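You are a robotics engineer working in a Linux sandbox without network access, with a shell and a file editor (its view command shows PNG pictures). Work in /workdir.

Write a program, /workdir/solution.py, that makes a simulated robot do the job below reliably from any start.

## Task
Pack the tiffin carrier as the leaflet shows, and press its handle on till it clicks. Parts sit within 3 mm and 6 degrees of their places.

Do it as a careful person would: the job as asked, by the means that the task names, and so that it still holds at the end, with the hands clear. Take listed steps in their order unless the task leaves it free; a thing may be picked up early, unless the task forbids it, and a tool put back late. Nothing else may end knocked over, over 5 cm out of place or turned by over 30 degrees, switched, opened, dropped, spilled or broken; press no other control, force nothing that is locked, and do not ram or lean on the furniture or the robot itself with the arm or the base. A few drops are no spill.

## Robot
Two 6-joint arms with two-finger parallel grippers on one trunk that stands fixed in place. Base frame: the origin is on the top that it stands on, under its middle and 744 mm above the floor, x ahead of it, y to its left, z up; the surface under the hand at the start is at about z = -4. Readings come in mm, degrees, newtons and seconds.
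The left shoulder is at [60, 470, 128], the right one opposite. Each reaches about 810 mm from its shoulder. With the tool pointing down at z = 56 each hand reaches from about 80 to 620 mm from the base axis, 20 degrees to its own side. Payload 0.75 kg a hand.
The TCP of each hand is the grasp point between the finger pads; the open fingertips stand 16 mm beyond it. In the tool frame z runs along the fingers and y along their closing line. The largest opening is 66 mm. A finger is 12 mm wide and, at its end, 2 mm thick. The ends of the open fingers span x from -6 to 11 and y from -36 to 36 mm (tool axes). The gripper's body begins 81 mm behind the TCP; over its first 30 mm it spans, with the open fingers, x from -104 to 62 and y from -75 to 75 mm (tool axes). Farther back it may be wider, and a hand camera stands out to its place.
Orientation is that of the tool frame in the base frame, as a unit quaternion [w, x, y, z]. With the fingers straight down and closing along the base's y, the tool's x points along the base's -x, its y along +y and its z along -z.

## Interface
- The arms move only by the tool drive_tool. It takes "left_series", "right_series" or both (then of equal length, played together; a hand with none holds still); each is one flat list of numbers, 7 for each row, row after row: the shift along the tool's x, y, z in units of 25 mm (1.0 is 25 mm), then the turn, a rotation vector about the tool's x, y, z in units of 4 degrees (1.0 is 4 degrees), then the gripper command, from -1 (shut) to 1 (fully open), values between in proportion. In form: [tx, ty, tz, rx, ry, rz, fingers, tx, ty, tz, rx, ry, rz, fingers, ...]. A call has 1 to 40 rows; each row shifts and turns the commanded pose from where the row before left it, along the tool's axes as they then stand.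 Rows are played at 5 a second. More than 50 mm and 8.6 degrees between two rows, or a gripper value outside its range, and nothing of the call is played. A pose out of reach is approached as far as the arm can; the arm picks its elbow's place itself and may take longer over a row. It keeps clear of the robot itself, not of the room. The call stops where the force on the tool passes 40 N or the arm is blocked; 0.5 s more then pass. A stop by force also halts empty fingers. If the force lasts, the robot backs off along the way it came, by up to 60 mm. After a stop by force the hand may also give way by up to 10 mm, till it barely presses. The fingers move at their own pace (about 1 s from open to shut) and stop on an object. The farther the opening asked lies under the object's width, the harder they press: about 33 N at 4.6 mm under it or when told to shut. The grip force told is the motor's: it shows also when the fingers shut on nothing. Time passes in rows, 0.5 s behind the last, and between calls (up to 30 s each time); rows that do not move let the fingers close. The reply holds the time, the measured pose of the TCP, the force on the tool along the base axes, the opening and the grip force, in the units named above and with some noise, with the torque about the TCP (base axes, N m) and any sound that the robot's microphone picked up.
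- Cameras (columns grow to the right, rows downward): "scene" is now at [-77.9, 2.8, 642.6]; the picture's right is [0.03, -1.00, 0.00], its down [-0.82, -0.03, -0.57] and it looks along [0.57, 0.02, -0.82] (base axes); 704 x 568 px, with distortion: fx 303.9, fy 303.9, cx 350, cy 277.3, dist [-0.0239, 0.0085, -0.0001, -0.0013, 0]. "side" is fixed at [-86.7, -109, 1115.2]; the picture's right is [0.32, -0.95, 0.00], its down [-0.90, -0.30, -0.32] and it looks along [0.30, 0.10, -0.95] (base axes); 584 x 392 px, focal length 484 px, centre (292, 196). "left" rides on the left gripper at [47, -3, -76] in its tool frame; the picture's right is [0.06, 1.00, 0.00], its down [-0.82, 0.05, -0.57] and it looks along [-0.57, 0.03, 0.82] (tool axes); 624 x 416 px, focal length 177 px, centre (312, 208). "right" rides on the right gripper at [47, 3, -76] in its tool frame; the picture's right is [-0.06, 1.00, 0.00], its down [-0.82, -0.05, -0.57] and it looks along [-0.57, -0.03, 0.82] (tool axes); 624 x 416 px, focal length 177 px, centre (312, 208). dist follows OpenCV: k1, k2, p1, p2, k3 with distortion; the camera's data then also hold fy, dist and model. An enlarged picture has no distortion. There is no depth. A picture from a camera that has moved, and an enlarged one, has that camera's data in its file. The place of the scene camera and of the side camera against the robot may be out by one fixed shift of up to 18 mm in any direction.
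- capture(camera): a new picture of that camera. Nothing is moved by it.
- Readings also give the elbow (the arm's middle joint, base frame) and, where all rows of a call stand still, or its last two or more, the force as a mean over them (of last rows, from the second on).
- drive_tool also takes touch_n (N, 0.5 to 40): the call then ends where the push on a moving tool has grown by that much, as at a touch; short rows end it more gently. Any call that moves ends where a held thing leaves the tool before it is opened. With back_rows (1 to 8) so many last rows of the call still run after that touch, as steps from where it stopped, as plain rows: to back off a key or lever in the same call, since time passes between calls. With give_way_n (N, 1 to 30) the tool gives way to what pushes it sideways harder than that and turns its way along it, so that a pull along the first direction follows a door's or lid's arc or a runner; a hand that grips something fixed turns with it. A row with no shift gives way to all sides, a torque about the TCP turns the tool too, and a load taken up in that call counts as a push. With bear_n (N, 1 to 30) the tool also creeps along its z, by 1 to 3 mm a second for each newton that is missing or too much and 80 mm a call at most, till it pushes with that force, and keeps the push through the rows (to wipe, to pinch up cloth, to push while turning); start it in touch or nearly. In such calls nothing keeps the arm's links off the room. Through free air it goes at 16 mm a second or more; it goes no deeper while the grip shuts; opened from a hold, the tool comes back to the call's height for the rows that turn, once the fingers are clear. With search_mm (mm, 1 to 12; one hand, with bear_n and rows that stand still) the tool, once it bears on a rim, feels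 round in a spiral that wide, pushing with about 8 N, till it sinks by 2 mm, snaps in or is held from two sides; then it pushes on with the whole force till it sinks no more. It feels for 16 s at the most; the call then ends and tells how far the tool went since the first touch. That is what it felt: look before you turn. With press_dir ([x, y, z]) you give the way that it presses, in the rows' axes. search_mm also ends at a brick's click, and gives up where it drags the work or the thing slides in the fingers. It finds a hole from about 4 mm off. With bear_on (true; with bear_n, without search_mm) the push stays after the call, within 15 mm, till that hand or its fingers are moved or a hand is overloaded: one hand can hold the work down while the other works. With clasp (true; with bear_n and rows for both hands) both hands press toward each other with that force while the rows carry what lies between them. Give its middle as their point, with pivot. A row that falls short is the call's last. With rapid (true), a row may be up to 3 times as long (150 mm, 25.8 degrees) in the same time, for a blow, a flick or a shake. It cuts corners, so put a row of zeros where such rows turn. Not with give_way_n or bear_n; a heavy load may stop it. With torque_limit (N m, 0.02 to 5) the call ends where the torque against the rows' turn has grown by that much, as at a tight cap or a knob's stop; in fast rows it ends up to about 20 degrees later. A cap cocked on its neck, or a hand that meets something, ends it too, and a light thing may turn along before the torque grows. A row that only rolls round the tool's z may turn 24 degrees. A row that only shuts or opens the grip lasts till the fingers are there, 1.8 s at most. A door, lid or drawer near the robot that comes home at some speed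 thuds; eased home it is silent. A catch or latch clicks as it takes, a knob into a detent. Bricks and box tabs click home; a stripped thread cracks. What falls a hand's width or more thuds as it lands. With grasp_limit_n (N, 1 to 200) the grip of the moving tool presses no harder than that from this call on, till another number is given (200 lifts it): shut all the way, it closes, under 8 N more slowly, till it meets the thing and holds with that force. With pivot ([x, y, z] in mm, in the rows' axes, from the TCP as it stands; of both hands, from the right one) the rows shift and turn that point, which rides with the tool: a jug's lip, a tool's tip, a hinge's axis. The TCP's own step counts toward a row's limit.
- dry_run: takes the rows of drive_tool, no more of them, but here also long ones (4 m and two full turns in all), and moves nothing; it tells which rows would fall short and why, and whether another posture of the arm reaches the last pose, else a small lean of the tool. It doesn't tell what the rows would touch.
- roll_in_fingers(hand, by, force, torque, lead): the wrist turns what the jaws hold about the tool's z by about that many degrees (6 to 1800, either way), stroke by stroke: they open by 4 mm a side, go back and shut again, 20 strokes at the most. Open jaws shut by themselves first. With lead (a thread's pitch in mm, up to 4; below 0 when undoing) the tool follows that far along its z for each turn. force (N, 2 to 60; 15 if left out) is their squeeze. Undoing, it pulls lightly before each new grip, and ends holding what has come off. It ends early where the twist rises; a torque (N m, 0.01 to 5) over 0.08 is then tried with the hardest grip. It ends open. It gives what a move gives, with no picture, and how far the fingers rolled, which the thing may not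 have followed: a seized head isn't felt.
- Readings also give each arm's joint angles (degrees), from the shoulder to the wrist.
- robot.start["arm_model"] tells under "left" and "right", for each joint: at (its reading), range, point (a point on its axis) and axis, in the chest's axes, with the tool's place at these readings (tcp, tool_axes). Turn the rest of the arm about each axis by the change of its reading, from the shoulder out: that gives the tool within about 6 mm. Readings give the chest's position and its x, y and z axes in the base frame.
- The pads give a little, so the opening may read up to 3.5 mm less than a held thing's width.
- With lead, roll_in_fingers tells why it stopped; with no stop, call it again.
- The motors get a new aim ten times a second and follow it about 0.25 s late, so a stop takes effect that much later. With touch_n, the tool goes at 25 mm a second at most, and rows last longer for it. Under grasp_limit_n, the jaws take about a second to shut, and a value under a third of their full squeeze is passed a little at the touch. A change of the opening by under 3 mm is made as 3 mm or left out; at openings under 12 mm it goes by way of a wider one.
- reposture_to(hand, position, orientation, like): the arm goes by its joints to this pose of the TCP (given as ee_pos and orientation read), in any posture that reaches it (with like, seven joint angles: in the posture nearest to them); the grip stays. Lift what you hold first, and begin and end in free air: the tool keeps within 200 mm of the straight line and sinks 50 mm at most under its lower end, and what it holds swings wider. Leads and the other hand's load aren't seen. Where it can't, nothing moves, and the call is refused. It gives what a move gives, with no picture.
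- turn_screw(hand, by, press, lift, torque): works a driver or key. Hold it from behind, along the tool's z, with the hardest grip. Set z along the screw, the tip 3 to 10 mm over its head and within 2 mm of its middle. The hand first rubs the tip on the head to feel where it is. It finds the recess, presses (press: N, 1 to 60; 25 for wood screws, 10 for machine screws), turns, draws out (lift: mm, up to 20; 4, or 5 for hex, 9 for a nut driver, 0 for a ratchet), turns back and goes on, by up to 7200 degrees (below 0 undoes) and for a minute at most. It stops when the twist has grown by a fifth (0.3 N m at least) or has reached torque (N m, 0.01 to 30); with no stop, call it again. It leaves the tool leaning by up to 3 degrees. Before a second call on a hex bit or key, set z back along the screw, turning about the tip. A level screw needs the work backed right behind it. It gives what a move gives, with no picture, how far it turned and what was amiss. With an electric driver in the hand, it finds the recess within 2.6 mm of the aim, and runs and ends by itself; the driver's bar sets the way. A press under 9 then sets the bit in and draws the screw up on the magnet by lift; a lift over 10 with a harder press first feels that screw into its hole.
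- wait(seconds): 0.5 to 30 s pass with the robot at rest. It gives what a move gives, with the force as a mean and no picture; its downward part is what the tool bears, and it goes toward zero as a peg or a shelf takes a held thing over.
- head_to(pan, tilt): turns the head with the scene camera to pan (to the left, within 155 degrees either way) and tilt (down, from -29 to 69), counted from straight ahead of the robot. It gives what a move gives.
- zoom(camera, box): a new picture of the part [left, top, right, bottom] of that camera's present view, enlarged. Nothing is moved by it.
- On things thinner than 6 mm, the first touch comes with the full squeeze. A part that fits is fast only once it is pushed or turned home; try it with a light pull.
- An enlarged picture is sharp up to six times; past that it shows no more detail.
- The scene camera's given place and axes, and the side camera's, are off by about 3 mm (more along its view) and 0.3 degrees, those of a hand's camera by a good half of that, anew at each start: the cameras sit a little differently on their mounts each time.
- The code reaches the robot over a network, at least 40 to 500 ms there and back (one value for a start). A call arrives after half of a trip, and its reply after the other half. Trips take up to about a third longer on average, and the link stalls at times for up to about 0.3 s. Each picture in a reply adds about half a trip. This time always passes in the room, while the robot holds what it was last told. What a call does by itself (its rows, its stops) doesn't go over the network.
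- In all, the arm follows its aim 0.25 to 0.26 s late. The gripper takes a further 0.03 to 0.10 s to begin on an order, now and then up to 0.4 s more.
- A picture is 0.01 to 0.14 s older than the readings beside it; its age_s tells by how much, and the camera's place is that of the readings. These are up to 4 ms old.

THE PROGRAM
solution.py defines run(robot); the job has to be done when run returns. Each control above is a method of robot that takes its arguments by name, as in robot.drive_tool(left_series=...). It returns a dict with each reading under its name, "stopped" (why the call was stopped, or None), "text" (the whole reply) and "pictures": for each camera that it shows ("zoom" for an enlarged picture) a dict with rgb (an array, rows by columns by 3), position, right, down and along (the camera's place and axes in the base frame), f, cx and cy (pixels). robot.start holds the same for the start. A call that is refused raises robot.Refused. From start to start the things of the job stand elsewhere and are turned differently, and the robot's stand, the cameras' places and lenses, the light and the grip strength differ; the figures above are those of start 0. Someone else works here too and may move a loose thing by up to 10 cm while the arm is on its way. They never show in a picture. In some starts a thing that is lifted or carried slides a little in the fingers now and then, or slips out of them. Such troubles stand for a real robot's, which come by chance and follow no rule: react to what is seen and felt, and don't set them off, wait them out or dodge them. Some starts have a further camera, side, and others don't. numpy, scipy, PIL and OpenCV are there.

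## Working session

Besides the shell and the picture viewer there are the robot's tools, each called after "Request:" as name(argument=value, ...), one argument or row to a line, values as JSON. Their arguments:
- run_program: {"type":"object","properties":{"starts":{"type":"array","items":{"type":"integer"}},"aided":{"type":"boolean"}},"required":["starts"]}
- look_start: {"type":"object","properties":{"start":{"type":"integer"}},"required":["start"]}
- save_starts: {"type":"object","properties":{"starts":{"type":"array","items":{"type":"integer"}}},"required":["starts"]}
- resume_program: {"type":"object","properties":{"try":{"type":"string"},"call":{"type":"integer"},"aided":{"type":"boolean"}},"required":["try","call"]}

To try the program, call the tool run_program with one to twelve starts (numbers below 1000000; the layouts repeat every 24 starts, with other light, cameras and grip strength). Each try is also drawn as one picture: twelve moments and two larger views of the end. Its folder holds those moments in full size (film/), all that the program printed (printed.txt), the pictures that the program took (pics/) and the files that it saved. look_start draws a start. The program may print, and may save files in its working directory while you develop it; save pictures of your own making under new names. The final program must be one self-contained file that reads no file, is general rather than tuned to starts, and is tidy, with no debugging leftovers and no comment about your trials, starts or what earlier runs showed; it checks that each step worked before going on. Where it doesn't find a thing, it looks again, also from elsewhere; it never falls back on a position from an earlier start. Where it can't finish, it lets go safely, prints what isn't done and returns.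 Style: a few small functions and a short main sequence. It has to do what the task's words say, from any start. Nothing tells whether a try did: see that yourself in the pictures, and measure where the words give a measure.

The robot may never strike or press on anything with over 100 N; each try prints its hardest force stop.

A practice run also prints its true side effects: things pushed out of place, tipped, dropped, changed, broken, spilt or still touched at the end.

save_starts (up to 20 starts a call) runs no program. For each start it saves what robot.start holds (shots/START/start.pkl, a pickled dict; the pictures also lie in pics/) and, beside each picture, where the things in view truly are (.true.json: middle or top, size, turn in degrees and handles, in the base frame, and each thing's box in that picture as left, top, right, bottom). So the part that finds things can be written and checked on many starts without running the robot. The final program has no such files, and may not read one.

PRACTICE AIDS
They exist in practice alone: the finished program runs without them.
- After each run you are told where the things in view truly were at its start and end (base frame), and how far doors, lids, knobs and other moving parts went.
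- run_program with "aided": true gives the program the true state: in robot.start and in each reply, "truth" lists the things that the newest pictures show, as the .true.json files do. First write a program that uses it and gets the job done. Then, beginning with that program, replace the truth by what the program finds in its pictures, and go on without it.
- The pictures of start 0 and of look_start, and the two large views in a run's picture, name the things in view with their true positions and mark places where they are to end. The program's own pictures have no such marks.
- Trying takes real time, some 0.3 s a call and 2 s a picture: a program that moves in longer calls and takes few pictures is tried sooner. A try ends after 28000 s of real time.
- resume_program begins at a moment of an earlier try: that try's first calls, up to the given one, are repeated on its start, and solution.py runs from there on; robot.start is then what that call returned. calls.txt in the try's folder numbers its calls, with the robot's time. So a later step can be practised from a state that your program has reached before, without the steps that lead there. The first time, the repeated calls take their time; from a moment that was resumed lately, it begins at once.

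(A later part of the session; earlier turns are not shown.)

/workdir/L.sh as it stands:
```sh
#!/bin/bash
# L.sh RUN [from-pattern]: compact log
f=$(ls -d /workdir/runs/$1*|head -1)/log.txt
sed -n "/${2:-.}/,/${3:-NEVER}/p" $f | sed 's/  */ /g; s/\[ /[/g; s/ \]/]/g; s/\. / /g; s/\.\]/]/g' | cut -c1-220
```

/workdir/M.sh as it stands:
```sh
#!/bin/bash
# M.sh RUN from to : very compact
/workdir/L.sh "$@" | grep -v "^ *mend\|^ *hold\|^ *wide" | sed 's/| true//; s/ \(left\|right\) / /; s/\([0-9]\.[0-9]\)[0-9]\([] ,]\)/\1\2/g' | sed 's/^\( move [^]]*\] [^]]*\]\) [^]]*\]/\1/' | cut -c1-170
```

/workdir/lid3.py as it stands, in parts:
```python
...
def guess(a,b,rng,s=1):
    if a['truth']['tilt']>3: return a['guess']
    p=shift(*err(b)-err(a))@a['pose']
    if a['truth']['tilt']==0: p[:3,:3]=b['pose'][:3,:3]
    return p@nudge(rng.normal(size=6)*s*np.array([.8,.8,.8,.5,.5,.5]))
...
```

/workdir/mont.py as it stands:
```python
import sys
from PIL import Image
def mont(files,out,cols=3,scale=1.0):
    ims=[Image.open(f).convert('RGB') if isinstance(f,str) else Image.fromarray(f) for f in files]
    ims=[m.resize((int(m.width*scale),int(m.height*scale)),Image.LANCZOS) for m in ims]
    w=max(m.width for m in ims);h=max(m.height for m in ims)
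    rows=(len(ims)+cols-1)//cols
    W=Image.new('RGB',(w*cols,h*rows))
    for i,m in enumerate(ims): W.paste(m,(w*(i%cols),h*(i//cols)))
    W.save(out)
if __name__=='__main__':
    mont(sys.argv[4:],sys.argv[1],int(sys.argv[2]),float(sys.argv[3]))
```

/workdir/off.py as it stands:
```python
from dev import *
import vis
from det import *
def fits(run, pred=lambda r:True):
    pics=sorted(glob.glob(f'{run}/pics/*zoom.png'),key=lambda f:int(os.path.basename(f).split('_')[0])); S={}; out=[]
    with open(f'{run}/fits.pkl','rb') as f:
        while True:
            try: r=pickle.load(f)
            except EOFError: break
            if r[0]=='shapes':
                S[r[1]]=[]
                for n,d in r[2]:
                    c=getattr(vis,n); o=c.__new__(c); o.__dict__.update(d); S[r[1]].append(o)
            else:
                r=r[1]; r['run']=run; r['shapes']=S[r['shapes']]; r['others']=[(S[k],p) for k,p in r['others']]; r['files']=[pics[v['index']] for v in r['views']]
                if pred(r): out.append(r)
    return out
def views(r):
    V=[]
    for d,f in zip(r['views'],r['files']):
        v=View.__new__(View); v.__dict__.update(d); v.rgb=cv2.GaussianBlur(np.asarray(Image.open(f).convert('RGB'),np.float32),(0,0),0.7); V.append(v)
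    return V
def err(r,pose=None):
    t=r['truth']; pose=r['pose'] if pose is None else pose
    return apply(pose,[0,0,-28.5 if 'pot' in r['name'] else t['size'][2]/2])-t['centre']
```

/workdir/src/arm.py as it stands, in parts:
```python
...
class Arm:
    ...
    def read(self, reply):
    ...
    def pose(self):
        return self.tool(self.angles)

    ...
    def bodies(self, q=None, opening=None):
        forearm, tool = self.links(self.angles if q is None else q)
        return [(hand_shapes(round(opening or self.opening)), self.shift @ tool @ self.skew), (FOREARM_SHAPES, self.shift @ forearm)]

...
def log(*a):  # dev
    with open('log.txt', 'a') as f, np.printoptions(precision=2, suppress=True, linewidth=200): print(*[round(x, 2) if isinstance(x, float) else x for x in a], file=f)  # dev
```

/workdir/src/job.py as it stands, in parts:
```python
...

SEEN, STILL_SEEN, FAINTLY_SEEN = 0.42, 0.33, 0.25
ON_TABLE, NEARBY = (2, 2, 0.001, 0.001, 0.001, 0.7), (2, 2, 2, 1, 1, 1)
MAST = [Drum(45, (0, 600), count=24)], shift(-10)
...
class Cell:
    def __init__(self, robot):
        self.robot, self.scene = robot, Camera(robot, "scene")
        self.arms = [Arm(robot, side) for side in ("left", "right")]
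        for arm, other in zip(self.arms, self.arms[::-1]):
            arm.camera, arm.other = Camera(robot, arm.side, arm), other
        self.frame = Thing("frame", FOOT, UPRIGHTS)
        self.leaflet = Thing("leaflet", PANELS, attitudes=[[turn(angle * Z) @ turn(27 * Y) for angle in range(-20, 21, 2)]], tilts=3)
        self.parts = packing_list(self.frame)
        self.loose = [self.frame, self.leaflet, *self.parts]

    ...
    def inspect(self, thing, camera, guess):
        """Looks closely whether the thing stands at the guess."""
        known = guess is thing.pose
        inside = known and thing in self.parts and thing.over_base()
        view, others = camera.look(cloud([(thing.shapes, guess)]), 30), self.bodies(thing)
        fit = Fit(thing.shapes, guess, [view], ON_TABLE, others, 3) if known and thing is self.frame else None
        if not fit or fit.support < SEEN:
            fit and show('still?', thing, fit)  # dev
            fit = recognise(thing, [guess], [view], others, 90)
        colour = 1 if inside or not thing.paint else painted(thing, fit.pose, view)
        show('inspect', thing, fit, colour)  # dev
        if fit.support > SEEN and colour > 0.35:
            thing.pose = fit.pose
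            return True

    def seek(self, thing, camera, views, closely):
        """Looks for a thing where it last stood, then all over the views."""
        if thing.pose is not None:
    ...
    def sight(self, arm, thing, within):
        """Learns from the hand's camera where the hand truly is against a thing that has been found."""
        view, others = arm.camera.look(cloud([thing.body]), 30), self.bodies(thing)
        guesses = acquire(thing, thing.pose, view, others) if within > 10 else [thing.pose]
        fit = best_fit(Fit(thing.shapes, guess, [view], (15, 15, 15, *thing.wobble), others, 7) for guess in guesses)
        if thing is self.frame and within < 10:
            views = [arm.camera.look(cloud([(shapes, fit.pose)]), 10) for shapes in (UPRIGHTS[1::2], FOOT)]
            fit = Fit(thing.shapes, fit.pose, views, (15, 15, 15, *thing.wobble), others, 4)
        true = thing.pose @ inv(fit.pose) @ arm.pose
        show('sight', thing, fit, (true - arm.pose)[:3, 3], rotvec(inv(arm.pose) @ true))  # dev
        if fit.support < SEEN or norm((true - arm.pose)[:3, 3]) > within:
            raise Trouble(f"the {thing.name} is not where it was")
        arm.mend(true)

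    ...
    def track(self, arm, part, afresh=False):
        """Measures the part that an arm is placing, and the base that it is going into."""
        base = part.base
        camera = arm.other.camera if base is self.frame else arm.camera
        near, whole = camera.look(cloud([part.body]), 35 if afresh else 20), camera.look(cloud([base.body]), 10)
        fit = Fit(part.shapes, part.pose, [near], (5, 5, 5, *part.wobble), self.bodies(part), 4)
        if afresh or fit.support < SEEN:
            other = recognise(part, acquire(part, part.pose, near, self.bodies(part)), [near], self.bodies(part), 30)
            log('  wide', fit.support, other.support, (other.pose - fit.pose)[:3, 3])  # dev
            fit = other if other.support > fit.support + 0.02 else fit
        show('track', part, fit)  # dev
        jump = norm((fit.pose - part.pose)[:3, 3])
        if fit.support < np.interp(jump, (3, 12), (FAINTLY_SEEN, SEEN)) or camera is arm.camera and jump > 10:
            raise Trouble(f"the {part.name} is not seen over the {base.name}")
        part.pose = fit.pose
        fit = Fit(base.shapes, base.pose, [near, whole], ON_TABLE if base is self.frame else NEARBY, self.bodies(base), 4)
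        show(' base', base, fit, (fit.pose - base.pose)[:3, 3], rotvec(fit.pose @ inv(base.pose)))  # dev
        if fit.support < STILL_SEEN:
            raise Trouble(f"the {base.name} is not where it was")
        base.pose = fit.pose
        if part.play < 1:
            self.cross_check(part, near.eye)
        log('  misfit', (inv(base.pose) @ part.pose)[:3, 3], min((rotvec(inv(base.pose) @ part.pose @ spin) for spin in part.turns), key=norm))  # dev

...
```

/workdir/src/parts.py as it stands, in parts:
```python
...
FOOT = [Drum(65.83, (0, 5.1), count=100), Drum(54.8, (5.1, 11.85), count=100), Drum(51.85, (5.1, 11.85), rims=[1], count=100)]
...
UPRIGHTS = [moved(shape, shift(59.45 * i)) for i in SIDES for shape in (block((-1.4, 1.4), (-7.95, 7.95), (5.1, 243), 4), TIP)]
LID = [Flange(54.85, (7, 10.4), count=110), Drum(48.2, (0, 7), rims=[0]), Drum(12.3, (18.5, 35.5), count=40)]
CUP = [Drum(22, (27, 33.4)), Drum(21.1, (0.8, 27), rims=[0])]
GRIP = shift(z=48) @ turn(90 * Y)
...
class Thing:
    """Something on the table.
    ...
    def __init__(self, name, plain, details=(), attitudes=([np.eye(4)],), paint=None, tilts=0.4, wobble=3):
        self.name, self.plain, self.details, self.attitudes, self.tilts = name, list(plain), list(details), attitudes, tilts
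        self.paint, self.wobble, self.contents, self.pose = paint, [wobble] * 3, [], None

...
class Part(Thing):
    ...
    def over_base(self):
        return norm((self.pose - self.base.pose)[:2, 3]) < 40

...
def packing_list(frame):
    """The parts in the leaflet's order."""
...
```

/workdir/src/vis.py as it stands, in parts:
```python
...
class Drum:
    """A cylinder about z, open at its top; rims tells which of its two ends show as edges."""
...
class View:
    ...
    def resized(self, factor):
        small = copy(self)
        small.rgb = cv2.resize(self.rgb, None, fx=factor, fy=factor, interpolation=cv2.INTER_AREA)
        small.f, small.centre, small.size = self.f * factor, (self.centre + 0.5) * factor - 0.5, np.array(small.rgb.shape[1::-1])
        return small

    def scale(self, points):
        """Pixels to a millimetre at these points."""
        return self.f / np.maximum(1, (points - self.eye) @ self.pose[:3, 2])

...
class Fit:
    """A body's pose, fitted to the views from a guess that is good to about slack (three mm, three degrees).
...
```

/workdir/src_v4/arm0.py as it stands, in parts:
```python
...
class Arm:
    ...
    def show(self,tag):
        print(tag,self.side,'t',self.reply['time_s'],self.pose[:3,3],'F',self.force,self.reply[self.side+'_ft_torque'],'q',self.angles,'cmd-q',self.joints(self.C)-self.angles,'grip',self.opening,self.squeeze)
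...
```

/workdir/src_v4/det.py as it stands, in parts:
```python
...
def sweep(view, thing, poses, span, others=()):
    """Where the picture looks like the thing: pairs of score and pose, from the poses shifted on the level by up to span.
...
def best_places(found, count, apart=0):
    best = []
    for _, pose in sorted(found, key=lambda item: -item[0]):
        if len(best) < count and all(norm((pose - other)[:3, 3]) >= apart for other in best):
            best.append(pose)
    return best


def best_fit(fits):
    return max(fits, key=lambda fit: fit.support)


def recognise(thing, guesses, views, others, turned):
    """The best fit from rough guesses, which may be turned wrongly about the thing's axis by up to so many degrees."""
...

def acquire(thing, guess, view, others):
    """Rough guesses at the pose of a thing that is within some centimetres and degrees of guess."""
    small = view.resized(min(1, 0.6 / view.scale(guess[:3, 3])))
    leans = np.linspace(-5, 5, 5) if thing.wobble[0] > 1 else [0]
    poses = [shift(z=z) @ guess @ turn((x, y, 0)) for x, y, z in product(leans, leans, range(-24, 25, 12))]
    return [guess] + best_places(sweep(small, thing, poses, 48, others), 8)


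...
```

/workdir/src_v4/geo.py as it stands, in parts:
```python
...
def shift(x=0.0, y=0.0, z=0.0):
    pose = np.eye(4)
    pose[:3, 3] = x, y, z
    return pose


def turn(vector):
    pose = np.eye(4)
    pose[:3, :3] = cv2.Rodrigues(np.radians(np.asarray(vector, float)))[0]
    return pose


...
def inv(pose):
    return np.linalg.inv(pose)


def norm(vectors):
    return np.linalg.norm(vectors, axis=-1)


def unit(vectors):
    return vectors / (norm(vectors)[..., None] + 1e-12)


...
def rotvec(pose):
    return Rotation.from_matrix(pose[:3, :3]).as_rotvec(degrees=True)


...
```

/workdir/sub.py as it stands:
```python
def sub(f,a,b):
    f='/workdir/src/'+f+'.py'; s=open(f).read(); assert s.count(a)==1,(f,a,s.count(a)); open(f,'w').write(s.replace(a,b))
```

```bash
cd /workdir; ./M.sh 024_start103 "===== sauce" "NEVER" | head -80; tail -4 runs/024_start103/log.txt | cut -c1-200; grep -i "side eff" -r runs/024_start103/*.txt | head
```

```text
===== sauce cup 0.4 lean 0.0 [0 1 38] up True
travel [394.2 479.9 100.5] risk 0.0 [-1.3 -13.3 91.5 -0.8 101.9 -1.5] [0.5 2.8 112.1 -0.0 65.0 -89.6]
#103 sight sauce cup sup 0.7 [(100, 0.79)] [6.9 4.0 -7.5] [-0.0 -0.2 -0]
 move [-0.2 -0.7 0.0] [-0.1 -0.0 0.3] [2.9, 0.2, 5.0]
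#104 sight sauce cup sup 0.6 [(112, 0.73)] [-0.3 -0.2 -0.0] [-0.0 -0.1 -0]
 move [0.6 -1.1 0.1] [0.0 -0.0 -0.3] [1.2, -1.0, 4.6]
 move [-0.1 0.3 -0.2] [0.0 -0.0 -0.0] [2.5, 0.0, 2.0]
 move [-1.4 0.6 -1.6] [-0.2 0.5 0.0] [0.0, -0.4, -7.1]
travel [221.0 530.8 135.8] risk 0.0 [-0.1 0.7 110.4 -0.3 69.1 -90.0] [16.1 -32.9 136.7 -0.3 76.4 -23.1]
#105 sight pink pot sup 0.5 [(199, 0.61)] [-1.0 -3 3.5] [1.3 5.4 0.1]
#106 track sauce cup sup 0.5 [(94, 0.61)]
#107 base pink pot sup 0.5 [(183, 0.57), (211, 0.58)] [-0.0 0.0 -0.2] [-0.2 -0.1 -0]
 misfit [-19.8 0.9 44.9] [-1.6 4.5 0.1]
 inhand [0.4 1.4 39.3] [-0.4 0.2 -1.5] [0 -0.1 0.0]
 move [-0.4 0.4 -0.4] [-0.2 -0.0 -0.0] [-1.0, 0.8, 5.1]
 move [-0.0 -0.1 -1.0] [0.1 0.1 0.0] [-2.4, 1.2, 3.0]
#108 track sauce cup sup 0.6 [(94, 0.65)]
#109 base pink pot sup 0.5 [(110, 0.67), (215, 0.44)] [0.9 1.2 -0.5] [-1.5 1 0.1]
 misfit [-1.9 -0.5 14.8] [0.7 -1.8 -0.0]
 inhand [0.2 1.3 38.9] [0.2 0.0 0.4] [0.1 -0.1 -0]
 move [0.2 -0.8 0.3] [0.1 -0.2 -0.1] [-7.2, -3.6, -4.0]
 move [-0.2 0.0 0.0] [-0.0 0.2 -0.1] [-6.6, -3.7, -5.8]
#110 track sauce cup sup 0.6 [(93, 0.68)]
#111 base pink pot sup 0.6 [(112, 0.74), (217, 0.61)] [0.9 0.9 0.4] [-1.3 1.7 -0.1]
 misfit [-2.1 0.1 14.6] [0.0 -2.0 -0.0]
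 inhand [0.1 1.4 38.7] [-0.0 -0.0 0.2] [0.0 -0 -0]
 move [-0.4 0.9 -0.2] [0.1 -0.1 0.2] [-6.3, -2.8, -4.7]
 move [-0.4 0.5 0.4] [0.0 -0.0 0.1] [-6.3, -1.8, -3.9]
 move [1.1 -0.5 -0.3] [-0.1 0.4 -0.3] [-6.9, -0.6, -5.0]
#112 track sauce cup sup 0.6 [(93, 0.68)]
#113 base pink pot sup 0.7 [(110, 0.79), (201, 0.67)] [0.0 0.0 -0.0] [-0.2 0.3 0]
 misfit [-0.0 -1.3 14.9] [0.2 -0.0 -0.3]
 inhand [-0.2 1.6 38.5] [0.1 -0.3 0.2] [0.0 0.0 -0]
 move [0.2 -0 0.0] [-0.0 0.0 0.1] [3.8, -0.5, -2.2]
#114 track sauce cup sup 0.6 [(93, 0.69)]
#115 base pink pot sup 0.7 [(109, 0.8), (202, 0.67)] [0.1 0.2 -0.0] [-0.0 0.0 0.0]
 misfit [0.4 0.1 15.0] [0.0 -0.0 0.1]
 inhand [0.2 1.1 38.5] [0.1 0.6 -0.1] [0.0 0.0 -0]
 move [0.4 0 0.9] [0.2 -0.5 0.0] [-0.7, 2.3, 5.5]
 move [-0.5 -0.4 0.2] [-0.3 0.3 -0.0] [-6.5, -3.1, -2.8]
 move [-0.0 -0.3 0.1] [-0.2 0.2 -0.0] [4.0, -0.9, -2.3]
#116 track sauce cup sup 0.7 [(93, 0.83)]
#117 base pink pot sup 0.5 [(136, 0.54), (220, 0.56)] [2.1 2.3 -1.1] [-0.2 0.1 -0.0]
 misfit [-4.0 -0.9 -23.1] [-0.0 0.0 0]
 inhand [-0.0 1.5 38.6] [-0.2 -0.4 -0.0] [0 -0.0 0]
 move [-0.2 0.0 1.8] [0.1 -0.5 0.1] [-6.3, -3.7, -1.9]
 move [0.4 0.9 -0.1] [0.0 0.1 -0.1] [-7.5, -1.3, -3.0]
 move [1.0 0.2 0.5] [-0.0 -0.2 0.0] [8.3, 2.3, 0.0]
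#118 track sauce cup sup 0.7 [(93, 0.81)]
#119 base pink pot sup 0.5 [(147, 0.6), (230, 0.59)] [0.7 0.5 0.2] [-0.5 0.6 0.0]
 misfit [0.2 -0.7 -23.7] [-0.1 -0.8 -0.0]
 inhand [-0.3 1.6 38.7] [0.0 -0.3 -0.0] [-0.0 0.1 -0]
 push [0.0 -0.6 2.2] [0.2 -0.5 -0.2] [0.2 0.8 -0.1 -0.0 -0.0 0.0] [-1.8, -2.0, 17.1] 41.6
#120 track sauce cup sup 0.7 [(79, 0.84)]
#121 base pink pot sup 0.5 [(56, 0.66), (195, 0.51)] [0.3 0.3 -0.7] [0.1 -0.2 -0.0]
 misfit [-0.6 -0.2 -45.2] [-0.0 -0.3 -0.1]
 inhand [0.0 1.4 38.3] [0.0 0.5 0.3] [0.0 -0.0 0]
 move [-0.1 -1.5 -0.9] [-0.1 0.0 -0.0] [1.7, -1.3, -7.9]
#122 track sauce cup sup 0.6 [(98, 0.75)]
#123 base pink pot sup 0.3 [(85, 0.42), (252, 0.26)] [-0.7 -1.3 1.4] [0.5 -0.0 0]
TROUBLE the pink pot is not where it was
travel [330 470 300] risk 0.0 [18.1 -25.4 136.5 -0.1 69.4 -20.8] [-2.9 -16.8 93.7 1.2 97.9 -2.8]
#124 inspect sauce cup sup 0.4 [(100, 0.54)] 1
#125 inspect pink pot sup 0.7 [(390, 0.72)] 0.8328409
===== sauce cup 0.8 lean 0.0 [0.9 -0.2 38] up True
travel [236.3 536.1 121.4] risk 0.0 [-3.1 -16.7 93.7 1.8 98.2 -3.1] [24.2 -25.6 135.9 -7.6 73.4 92.2]
#126 sight sauce cup sup 0.5 [(86, 0.64)] [-1.0 -12.5 3.2] [0.0 -0.0 -0]
 move [0.7 0.8 1.6] [0.2 -0.0 -0.3] [1.0, -1.5, 5.5]
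#127 sight sauce cup sup 0.2 [(111, 0.29)] [-2.1 -1.0 -3.3] [0.1 0.0 0]
TROUBLE the sauce cup is not where it was
 move [-1.6 0.3 -2.6] [-0.3 0.5 0.2] [1.9, -0.4, -8.0]
travel [330 470 300] risk 0.0 [27.4 -24.5 134.0 -7.0 75.0 95.0] [-0.3 -17 94.6 0.9 97.3 -0.3]
#128 inspect sauce cup sup 0.4 [(109, 0.54)] 1
#129 inspect pink pot sup 0.7 [(390, 0.72)] 0.83839554
===== sauce cup 0.8 lean 0.0 [-0.9 0.2 38] up True
travel [235.1 537.5 121.8] risk 0.0 [-0.6 -16.9 94.7 1.3 97.3 -0.4] [18.2 -23.0 134.4 2.3 74.2 -96.4]
#130 sight sauce cup sup 0.6 [(94, 0.72)] [-8.3 10.3 -1.0] [-0.0 0.1 -0]
 move [0.2 0.8 0.9] [-0.1 0.0 0.0] [1.1, 1.3, 5.6]
#131 sight sauce cup sup 0.3 [(107, 0.37)] [-0.9 -0.6 -3.7] [0.0 -0.0 -0]
TROUBLE the sauce cup is not where it was
#151 sight sauce cup sup 0.32 [(108, 0.34)] [ -2.37  -5.43 -11.14] [-0.02  0.13  0.  ]
TROUBLE the sauce cup is not where it was
   move left [-0.66 -0.26 -1.75] [ 0.06  0.45 -0.21] [-0.24  0.28  0.15  0.25 -0.06 -0.1 ] [0.6, -0.9, -7.3]
travel left [330. 470. 300.] risk 0.08 [ 25.48 -23.03 133.45  -5.14  76.83 138.08] [ -0.03 -16.88  95.42   0.52  97.19  -0.05]
```

```bash
cd /workdir && d=runs/024_start103; python3 mont.py /tmp/m.png 2 0.6 $d/ov_{115,117,119,121,123}.jpg && python3 mont.py /tmp/m2.png 3 0.7 $d/ov_{105,122,124,126,127,131}.jpg
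```

```text
(no output)
```

View /tmp/m.png

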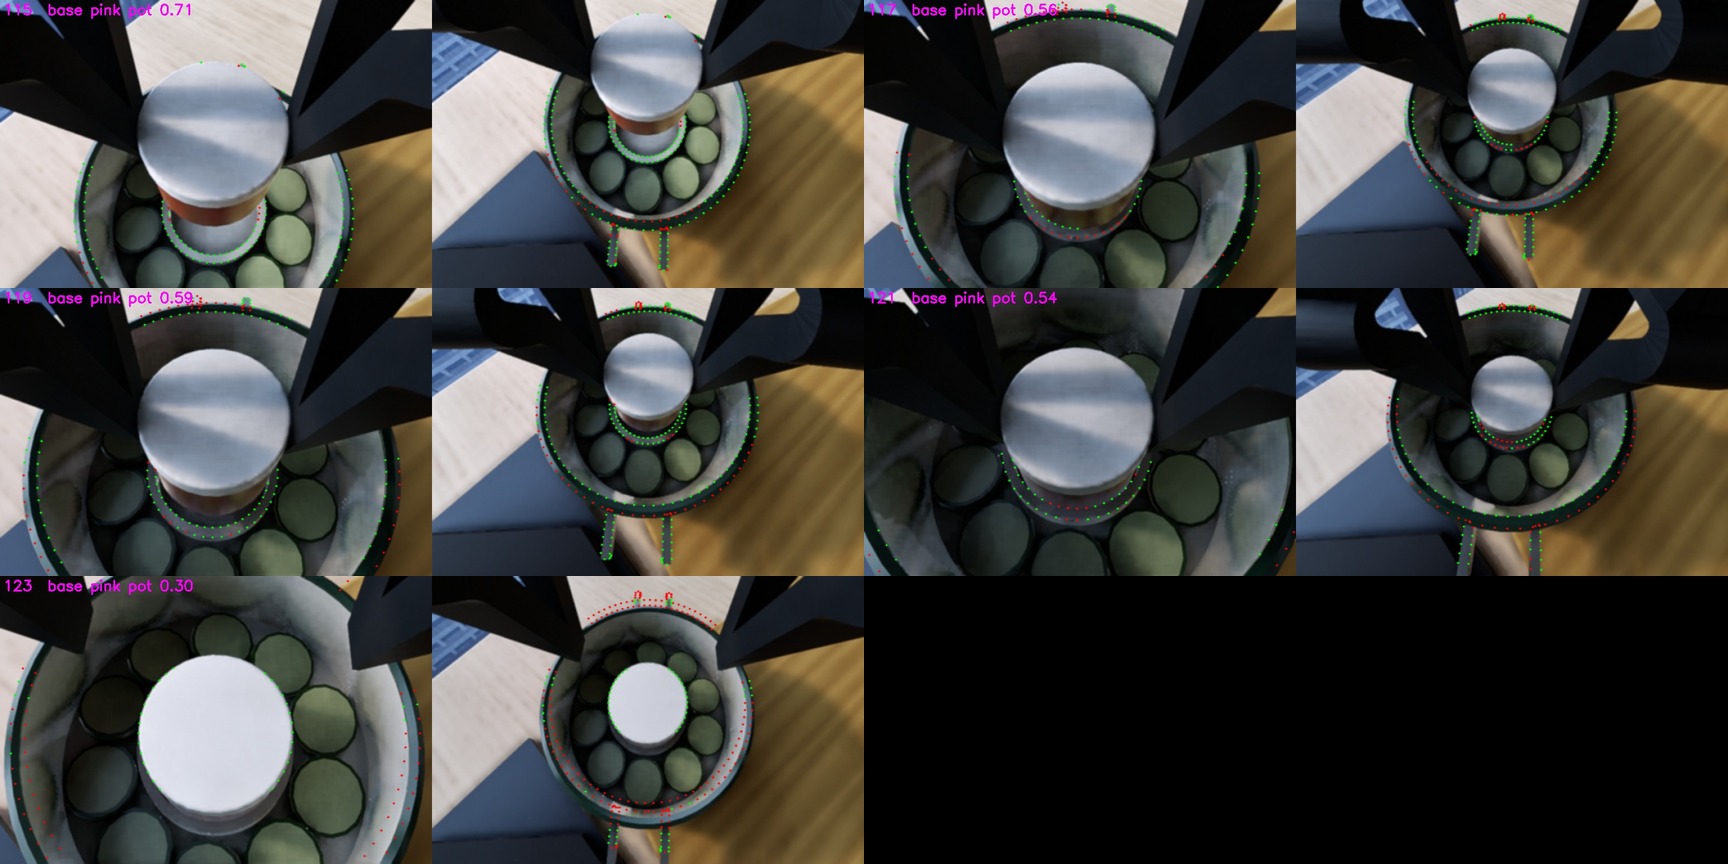

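View /tmp/m2.png

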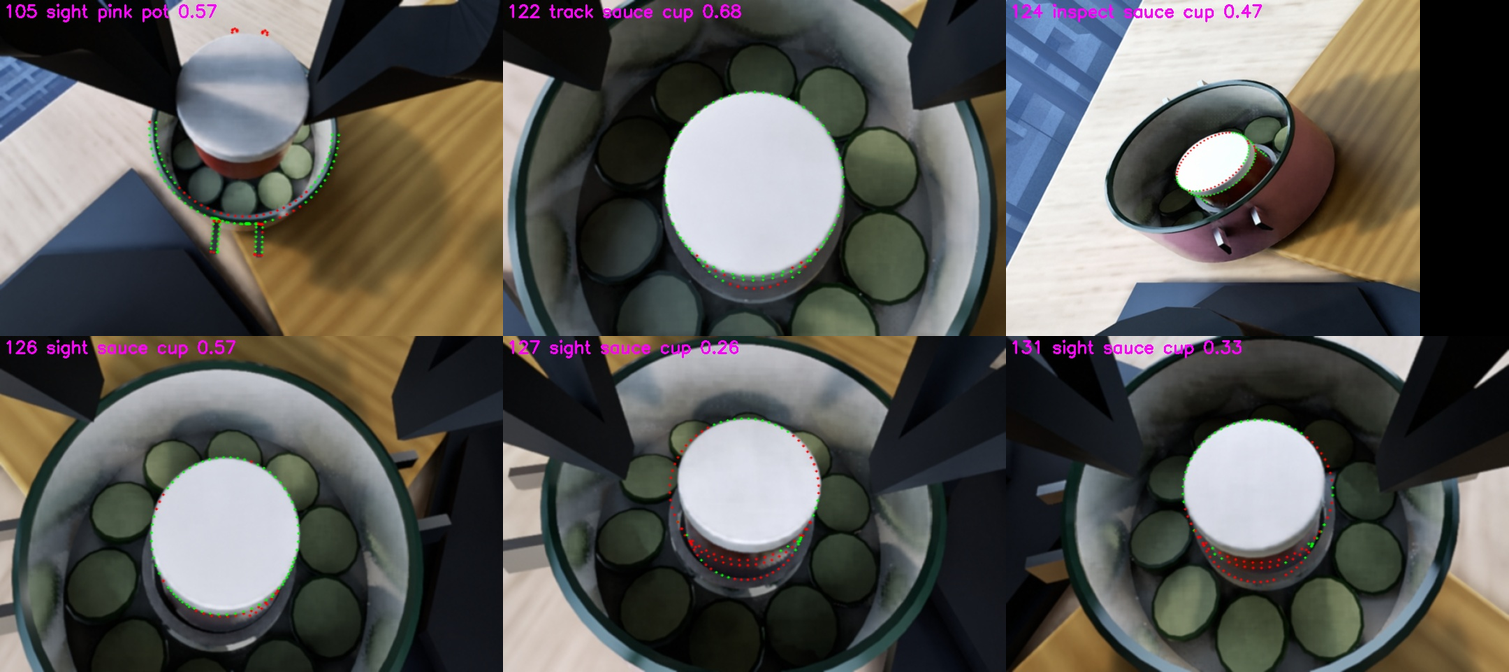

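```bash
cd /workdir && export OMP_NUM_THREADS=1 && cat > s1.py <<'E'
import glob,re,numpy as np,collections
np.set_printoptions(precision=1,suppress=True,linewidth=200)
br=lambda l:[np.array(x.split(),float) for x in re.findall(r'\[([-\d. e+]*)\]',l)]
S=collections.defaultdict(list)
for d in sorted(glob.glob('runs/019*')+glob.glob('runs/02[134]*')):
    try: L=open(d+'/log.txt').read().split('\n')
    except: continue
    cnt=collections.Counter(); cur=''
    for i,l in enumerate(L):
        if l.startswith('====='): cur=l.split()[1]
        m=re.match(r'#(\d+) sight (.*?) sup (\S+)',l)
        if m and 'mend' in L[i+1]:
            side=L[i+1].split()[1]; cnt[side]+=1; b=br(l.split('|')[0]); n=m[2].split()[-1]
            if n=='pot' and cur=='sauce': n='pot+cup'
            S[n,min(cnt[side],2)].append((np.linalg.norm(b[0]),np.linalg.norm(b[1])))
            if np.linalg.norm(b[1])>2.2 and cnt[side]>1: print(d[5:],m[1],m[2],m[3],cnt[side],b[0],b[1])
for k,v in S.items(): v=np.array(v); print(k,len(v),np.percentile(v,[50,90,99,100],axis=0).T.ravel())
E
python3 s1.py; cat > s2.py <<'E'
from off import *
R={r['n']:r for r in fits('runs/024_start103')}
fr=Thing('frame',FOOT,UPRIGHTS); pink=packing_list(fr)[4]
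P=[r for r in R.values() if r['name']=='pink pot' and r['tag']=='inspect'][0]['pose']
r=R[105]; V=views(r)
for g in acquire(pink,P,V[0],r['others']):
    f=Fit(pink.shapes,g,V,r['slack'],r['others'],7); print((g-P)[:3,3],rotvec(inv(P)@g),'->',round(f.support,2),(f.pose-P)[:3,3],rotvec(inv(P)@f.pose))
r=R[123]; V=views(r); P=r['guess']
f=recognise(pink,acquire(pink,P,V[1],r['others']),V,r['others'],30); print(round(f.support,2),(f.pose-P)[:3,3],rotvec(inv(P)@f.pose))
E
python3 s2.py
```

```text
019_start14 15 yellow pot 0.69 2 [-2.6 -2.6  2.8] [ 2.6 -0.1 -0.4]
019_start15 97 pink pot 0.64 12 [ 2.  -4.5  0.3] [-0.5  3.6  0.4]
019_start15 122 pink pot 0.56 16 [-8.3 -0.4 -1.8] [ 1.5 -3.4  0.3]
019_start26 95 pink pot 0.6 11 [-7.6 -5.4 -4.2] [ 2.3 -1.2 -0.3]
019_start26 113 pink pot 0.66 12 [ 5.4 14.3  8.7] [-2.7  0.4  0.2]
023_start37 15 yellow pot 0.72 2 [-5.1 -6.4 -2. ] [ 2.6  0.8 -0.5]
023_start55 140 lid 0.62 15 [-5.  -2.6  2.1] [-3.4  0.7  2.7]
023_start55 165 handle 0.67 18 [ 2.8  6.1 -2.2] [ 2.1 -1.7 -2.1]
024_start103 105 pink pot 0.57 11 [-1.  -3.   3.6] [1.4 5.4 0.1]
024_start105 15 yellow pot 0.7 2 [ 8.9  9.5 -0.5] [-2.6 -0.6 -0.2]
024_start109 15 yellow pot 0.63 2 [-10.3  -4.   -4.7] [-2.1 -0.3 -0.7]
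024_start110 15 yellow pot 0.71 2 [-0.2 -0.8  0.4] [ 2.8 -0.6 -0.8]
('frame', 1) 74 [12.4 17.1 20.6 22.6  2.7  4.9  6.9  7.1]
('frame', 2) 471 [ 1.5  4.4  7.  16.6  0.2  0.7  1.1  1.4]
('pot', 2) 323 [ 0.9  6.4 11.6 17.6  0.3  1.3  2.7  3. ]
('cup', 2) 83 [ 6.2 13.3 18.5 22.2  0.1  0.2  0.4  0.4]
('pot+cup', 2) 37 [ 7.1 10.3 13.6 13.9  0.5  2.1  4.9  5.6]
('lid', 2) 81 [0.9 5.2 8.5 8.6 0.2 0.8 1.9 4.4]
('handle', 2) 144 [ 1.4  4.9  9.3 12.8  0.4  0.9  1.9  3.5]
[0. 0. 0.] [ 0. -0.  0.] -> 0.48 [ 5.71  9.87 -5.19] [-0.48  2.25  0.18]
[  8.  12. -24.] [-5.  0.  0.] -> 0.52 [ 5.38 10.16 -1.65] [-2.38 -4.69  0.13]
[4. 8. 0.] [-2.5 -5.   0. ] -> 0.56 [ 5.47  9.96 -1.76] [-1.13 -5.29  0.15]
[4. 8. 0.] [-0. -5.  0.] -> 0.57 [ 5.62  9.77 -1.89] [ 0.28 -5.31  0.19]
[4. 8. 0.] [ 2.5 -5.   0. ] -> 0.57 [ 5.73  9.6  -1.82] [ 1.38 -5.4   0.22]
[  4.   8. -24.] [ 2.5 -5.   0. ] -> 0.57 [ 5.77  9.58 -2.2 ] [ 1.64 -4.7   0.22]
[8. 8. 0.] [ 5.  -2.5  0. ] -> 0.54 [ 5.91  9.33 -1.34] [ 3.36 -5.3   0.3 ]
[4. 8. 0.] [ 2.5  0.  -0. ] -> 0.56 [ 5.8   9.77 -3.16] [ 0.93 -1.92  0.21]
[  4.   8. -12.] [ 2.5 -5.   0. ] -> 0.58 [ 5.72  9.62 -1.9 ] [ 1.25 -5.36  0.21]
0.66 [-4.52 -4.55  2.06] [ 0.25  0.04 -0.01]
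```

```bash
cd /workdir && export OMP_NUM_THREADS=1 && cat > s3.py <<'E'
from off import *
D=[]
for run in sorted(glob.glob('runs/019*')+glob.glob('runs/02[13]*')):
    R=fits(run,lambda r:r['truth'] and r['support']>.45)
    I=[r for r in R if r['tag']=='inspect']
    ref=np.mean([err(r) for r in I if r['name'] in('pink pot','green pot')],0)
    D+=[('scene',r,views(r),ref) for r in I if r['name']=='sauce cup'][:1]
    D+=[('hand',a,views(a),err(b)) for a,b in zip(R,R[1:]) if a['name']=='sauce cup' and a['tag']=='track' and b['tag']=='base'][1::2]
    D+=[('sight',r,views(r),err(r)) for r in R if r['name']=='sauce cup' and r['tag']=='sight'][:2]
def ev(R=22,z=(27,33.4),r=21.1,z0=0.8):
    C=[Drum(R,z),Drum(r,(z0,z[0]),rims=[0])]; S={}
    for k,a,V,ref in D:
        f=Fit(C,a['pose'],V,a['slack'],a['others'],7 if k!='hand' else 4); ray=unit(f.pose[:3,3]-V[0].eye)
        S.setdefault(k,[]).append(((err(a,f.pose)-ref)@ray,f.support))
    print(R,z,r,z0,' | '.join('%s %d depth %.1f sd %.1f sup %.3f'%(k,len(v),np.mean(v,0)[0],np.std(v,0)[0],np.mean(v,0)[1]) for k,v in S.items()))
ev(); ev(21.8); ev(r=20.9); ev(r=20.6); ev(z=(27,33.1)); ev(z=(27,33.7)); ev(z=(26.6,33.4)); ev(z=(27.4,33.4)); ev(z0=1.3); ev(z0=.3); ev(21.8,(26.9,33.2),20.9,0.9)
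E
python3 s3.py
```

```text
22 (27, 33.4) 21.1 0.8 scene 26 depth 8.6 sd 1.8 sup 0.743 | hand 76 depth 1.0 sd 2.0 sup 0.665 | sight 50 depth 0.1 sd 0.2 sup 0.714
21.8 (27, 33.4) 21.1 0.8 scene 26 depth 5.2 sd 1.8 sup 0.724 | hand 76 depth 0.3 sd 2.0 sup 0.656 | sight 50 depth -0.9 sd 0.3 sup 0.697
22 (27, 33.4) 20.9 0.8 scene 26 depth 6.3 sd 2.1 sup 0.731 | hand 76 depth 0.7 sd 2.0 sup 0.652 | sight 50 depth -0.0 sd 0.3 sup 0.704
22 (27, 33.4) 20.6 0.8 scene 26 depth 3.6 sd 2.7 sup 0.686 | hand 76 depth 0.5 sd 2.0 sup 0.600 | sight 50 depth -0.1 sd 0.4 sup 0.651
22 (27, 33.1) 21.1 0.8 scene 26 depth 6.3 sd 1.7 sup 0.758 | hand 76 depth 0.6 sd 2.0 sup 0.660 | sight 50 depth -0.2 sd 0.2 sup 0.716
22 (27, 33.7) 21.1 0.8 scene 26 depth 10.8 sd 1.9 sup 0.715 | hand 76 depth 1.3 sd 2.0 sup 0.667 | sight 50 depth 0.5 sd 0.2 sup 0.711
22 (26.6, 33.4) 21.1 0.8 scene 26 depth 9.3 sd 2.0 sup 0.700 | hand 76 depth 1.0 sd 2.0 sup 0.662 | sight 50 depth 0.2 sd 0.2 sup 0.713
22 (27.4, 33.4) 21.1 0.8 scene 26 depth 7.7 sd 1.7 sup 0.750 | hand 76 depth 0.9 sd 2.0 sup 0.660 | sight 50 depth 0.1 sd 0.2 sup 0.713
22 (27, 33.4) 21.1 1.3 scene 26 depth 6.1 sd 1.9 sup 0.731 | hand 76 depth 0.9 sd 2.0 sup 0.657 | sight 50 depth 0.1 sd 0.2 sup 0.716
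22 (27, 33.4) 21.1 0.3 scene 26 depth 11.0 sd 1.9 sup 0.725 | hand 76 depth 1.0 sd 2.0 sup 0.665 | sight 50 depth 0.2 sd 0.2 sup 0.708
21.8 (26.9, 33.2) 20.9 0.9 scene 26 depth 1.0 sd 1.9 sup 0.746 | hand 76 depth -0.1 sd 2.0 sup 0.666 | sight 50 depth -1.3 sd 0.2 sup 0.715
```

```bash
cd /workdir && export OMP_NUM_THREADS=1 && python3 - <<'E'
from sub import sub
sub('parts',"CUP = [Drum(22, (27, 33.4)), Drum(21.1, (0.8, 27), rims=[0])]","CUP = [Drum(21.87, (27.1, 33.1)), Drum(20.95, (1.1, 27.1), rims=[0])]")
sub('parts',"paint, [wobble] * 3, [], None","paint, wobble, [], None")
sub('parts',"        return norm((self.pose - self.base.pose)[:2, 3]) < 40","        return self.home is not None and norm((self.pose - self.base.pose)[:2, 3]) < 40")
sub('det','''def acquire(thing, guess, view, others):
    """Rough guesses at the pose of a thing that is within some centimetres and degrees of guess."""
    small = view.resized(min(1, 0.6 / view.scale(guess[:3, 3])))
    leans = np.linspace(-5, 5, 5) if thing.wobble[0] > 1 else [0]
    poses = [shift(z=z) @ guess @ turn((x, y, 0)) for x, y, z in product(leans, leans, range(-24, 25, 12))]
    return [guess] + best_places(sweep(small, thing, poses, 48, others), 8)
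''','''def acquire(thing, view, others, wobble):
    """Rough guesses at the pose of a thing that is within some centimetres of where it is thought to be."""
    small = view.resized(min(1, 0.6 / view.scale(thing.pose[:3, 3])))
    leans = np.linspace(-5, 5, 5) if wobble > 1 else [0]
    poses = [shift(z=z) @ thing.pose @ turn((x, y, 0)) for x, y, z in product(leans, leans, range(-24, 25, 12))]
    return [thing.pose] + best_places(sweep(small, thing, poses, 48, others), 8)


def locate(thing, view, others, wobble, widely=True):
    """The best fit to a view from a hand, whose own place is known only roughly."""
    guesses = acquire(thing, view, others, wobble) if widely else [thing.pose]
    return best_fit(Fit(thing.shapes, guess, [view], [15] * 3 + [wobble] * 3, others, 7) for guess in guesses)
''')
sub('job',"(2, 2, 2, 1, 1, 1)","(3, 3, 3, 0.5, 0.5, 1)")
sub('job',"self.loose = [self.frame, self.leaflet, *self.parts]","self.loose = [self.frame, self.leaflet, *sorted(self.parts, key=lambda part: part.base is not self.frame)]")
sub('job','''        if fit.support > SEEN and colour > 0.35:
            thing.pose = fit.pose
''','''        if fit.support > SEEN and colour > 0.35:
            for part in self.parts:
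                if part.base is thing and part.over_base():
                    part.pose = fit.pose @ inv(thing.pose) @ part.pose
            thing.pose = fit.pose
''')
sub('job','''        guesses = acquire(thing, thing.pose, view, others) if within > 10 else [thing.pose]
        fit = best_fit(Fit(thing.shapes, guess, [view], (15, 15, 15, *thing.wobble), others, 7) for guess in guesses)
''','''        fit = locate(thing, view, others, (arm.load or thing).wobble, widely=within > 10)
''')
sub('job',"views, (15, 15, 15, *thing.wobble), others, 4)","views, (15, 15, 15, 3, 3, 3), others, 4)")
sub('job',"(5, 5, 5, *part.wobble)","[5] * 3 + [part.wobble] * 3")
sub('job',"acquire(part, part.pose, near, self.bodies(part))","acquire(part, near, self.bodies(part), part.wobble)")
sub('job','''        show(' base', base, fit''','''        if fit.support < CLEARLY_SEEN and base is not self.frame:
            log('  widebase', fit.support)  # dev
            fit = best_fit([fit, Fit(base.shapes, locate(base, whole, self.bodies(base), part.wobble).pose, [near, whole], NEARBY, self.bodies(base), 2)])
        show(' base', base, fit''')
sub('job',"SEEN, STILL_SEEN, FAINTLY_SEEN = 0.42, 0.33, 0.25","CLEARLY_SEEN, SEEN, STILL_SEEN, FAINTLY_SEEN = 0.55, 0.42, 0.33, 0.25")
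E
cat > s4.py <<'E'
from off import *
fr=Thing('frame',FOOT,UPRIGHTS); pink=packing_list(fr)[4]; S=[]
for run in sorted(glob.glob('runs/02[134]*')):
    if not os.path.exists(run+'/fits.pkl'): continue
    R=fits(run); P=None
    for a,b in zip(R,R[1:]):
        if a['name']=='pink pot' and a['tag']=='inspect': P=a['pose']
        if a['name']=='pink pot' and a['tag']=='sight' and b['name']=='sauce cup' and b['tag']=='track':
            pink.pose=P; f=locate(pink,views(a)[0],a['others'],0.5)
            S.append((a['support'],f.support,norm(rotvec(inv(P)@a['pose'])),norm(rotvec(inv(P)@f.pose)),norm((f.pose-a['pose'])[:3,3])))
S=np.array(S); print(S.mean(0),S.min(0),S.max(0)); print(S[np.argsort(S[:,1])[:6]])
E
python3 s4.py
```

```text
[0.68 0.68 0.71 0.29 0.19] [0.57 0.59 0.23 0.03 0.03] [0.76 0.75 5.57 0.64 1.79]
[[0.57 0.59 5.57 0.42 1.79]
 [0.62 0.61 0.36 0.24 0.08]
 [0.62 0.62 0.45 0.28 0.06]
 [0.64 0.62 1.41 0.55 0.52]
 [0.64 0.63 0.38 0.27 0.07]
 [0.65 0.64 0.75 0.12 0.37]]
```

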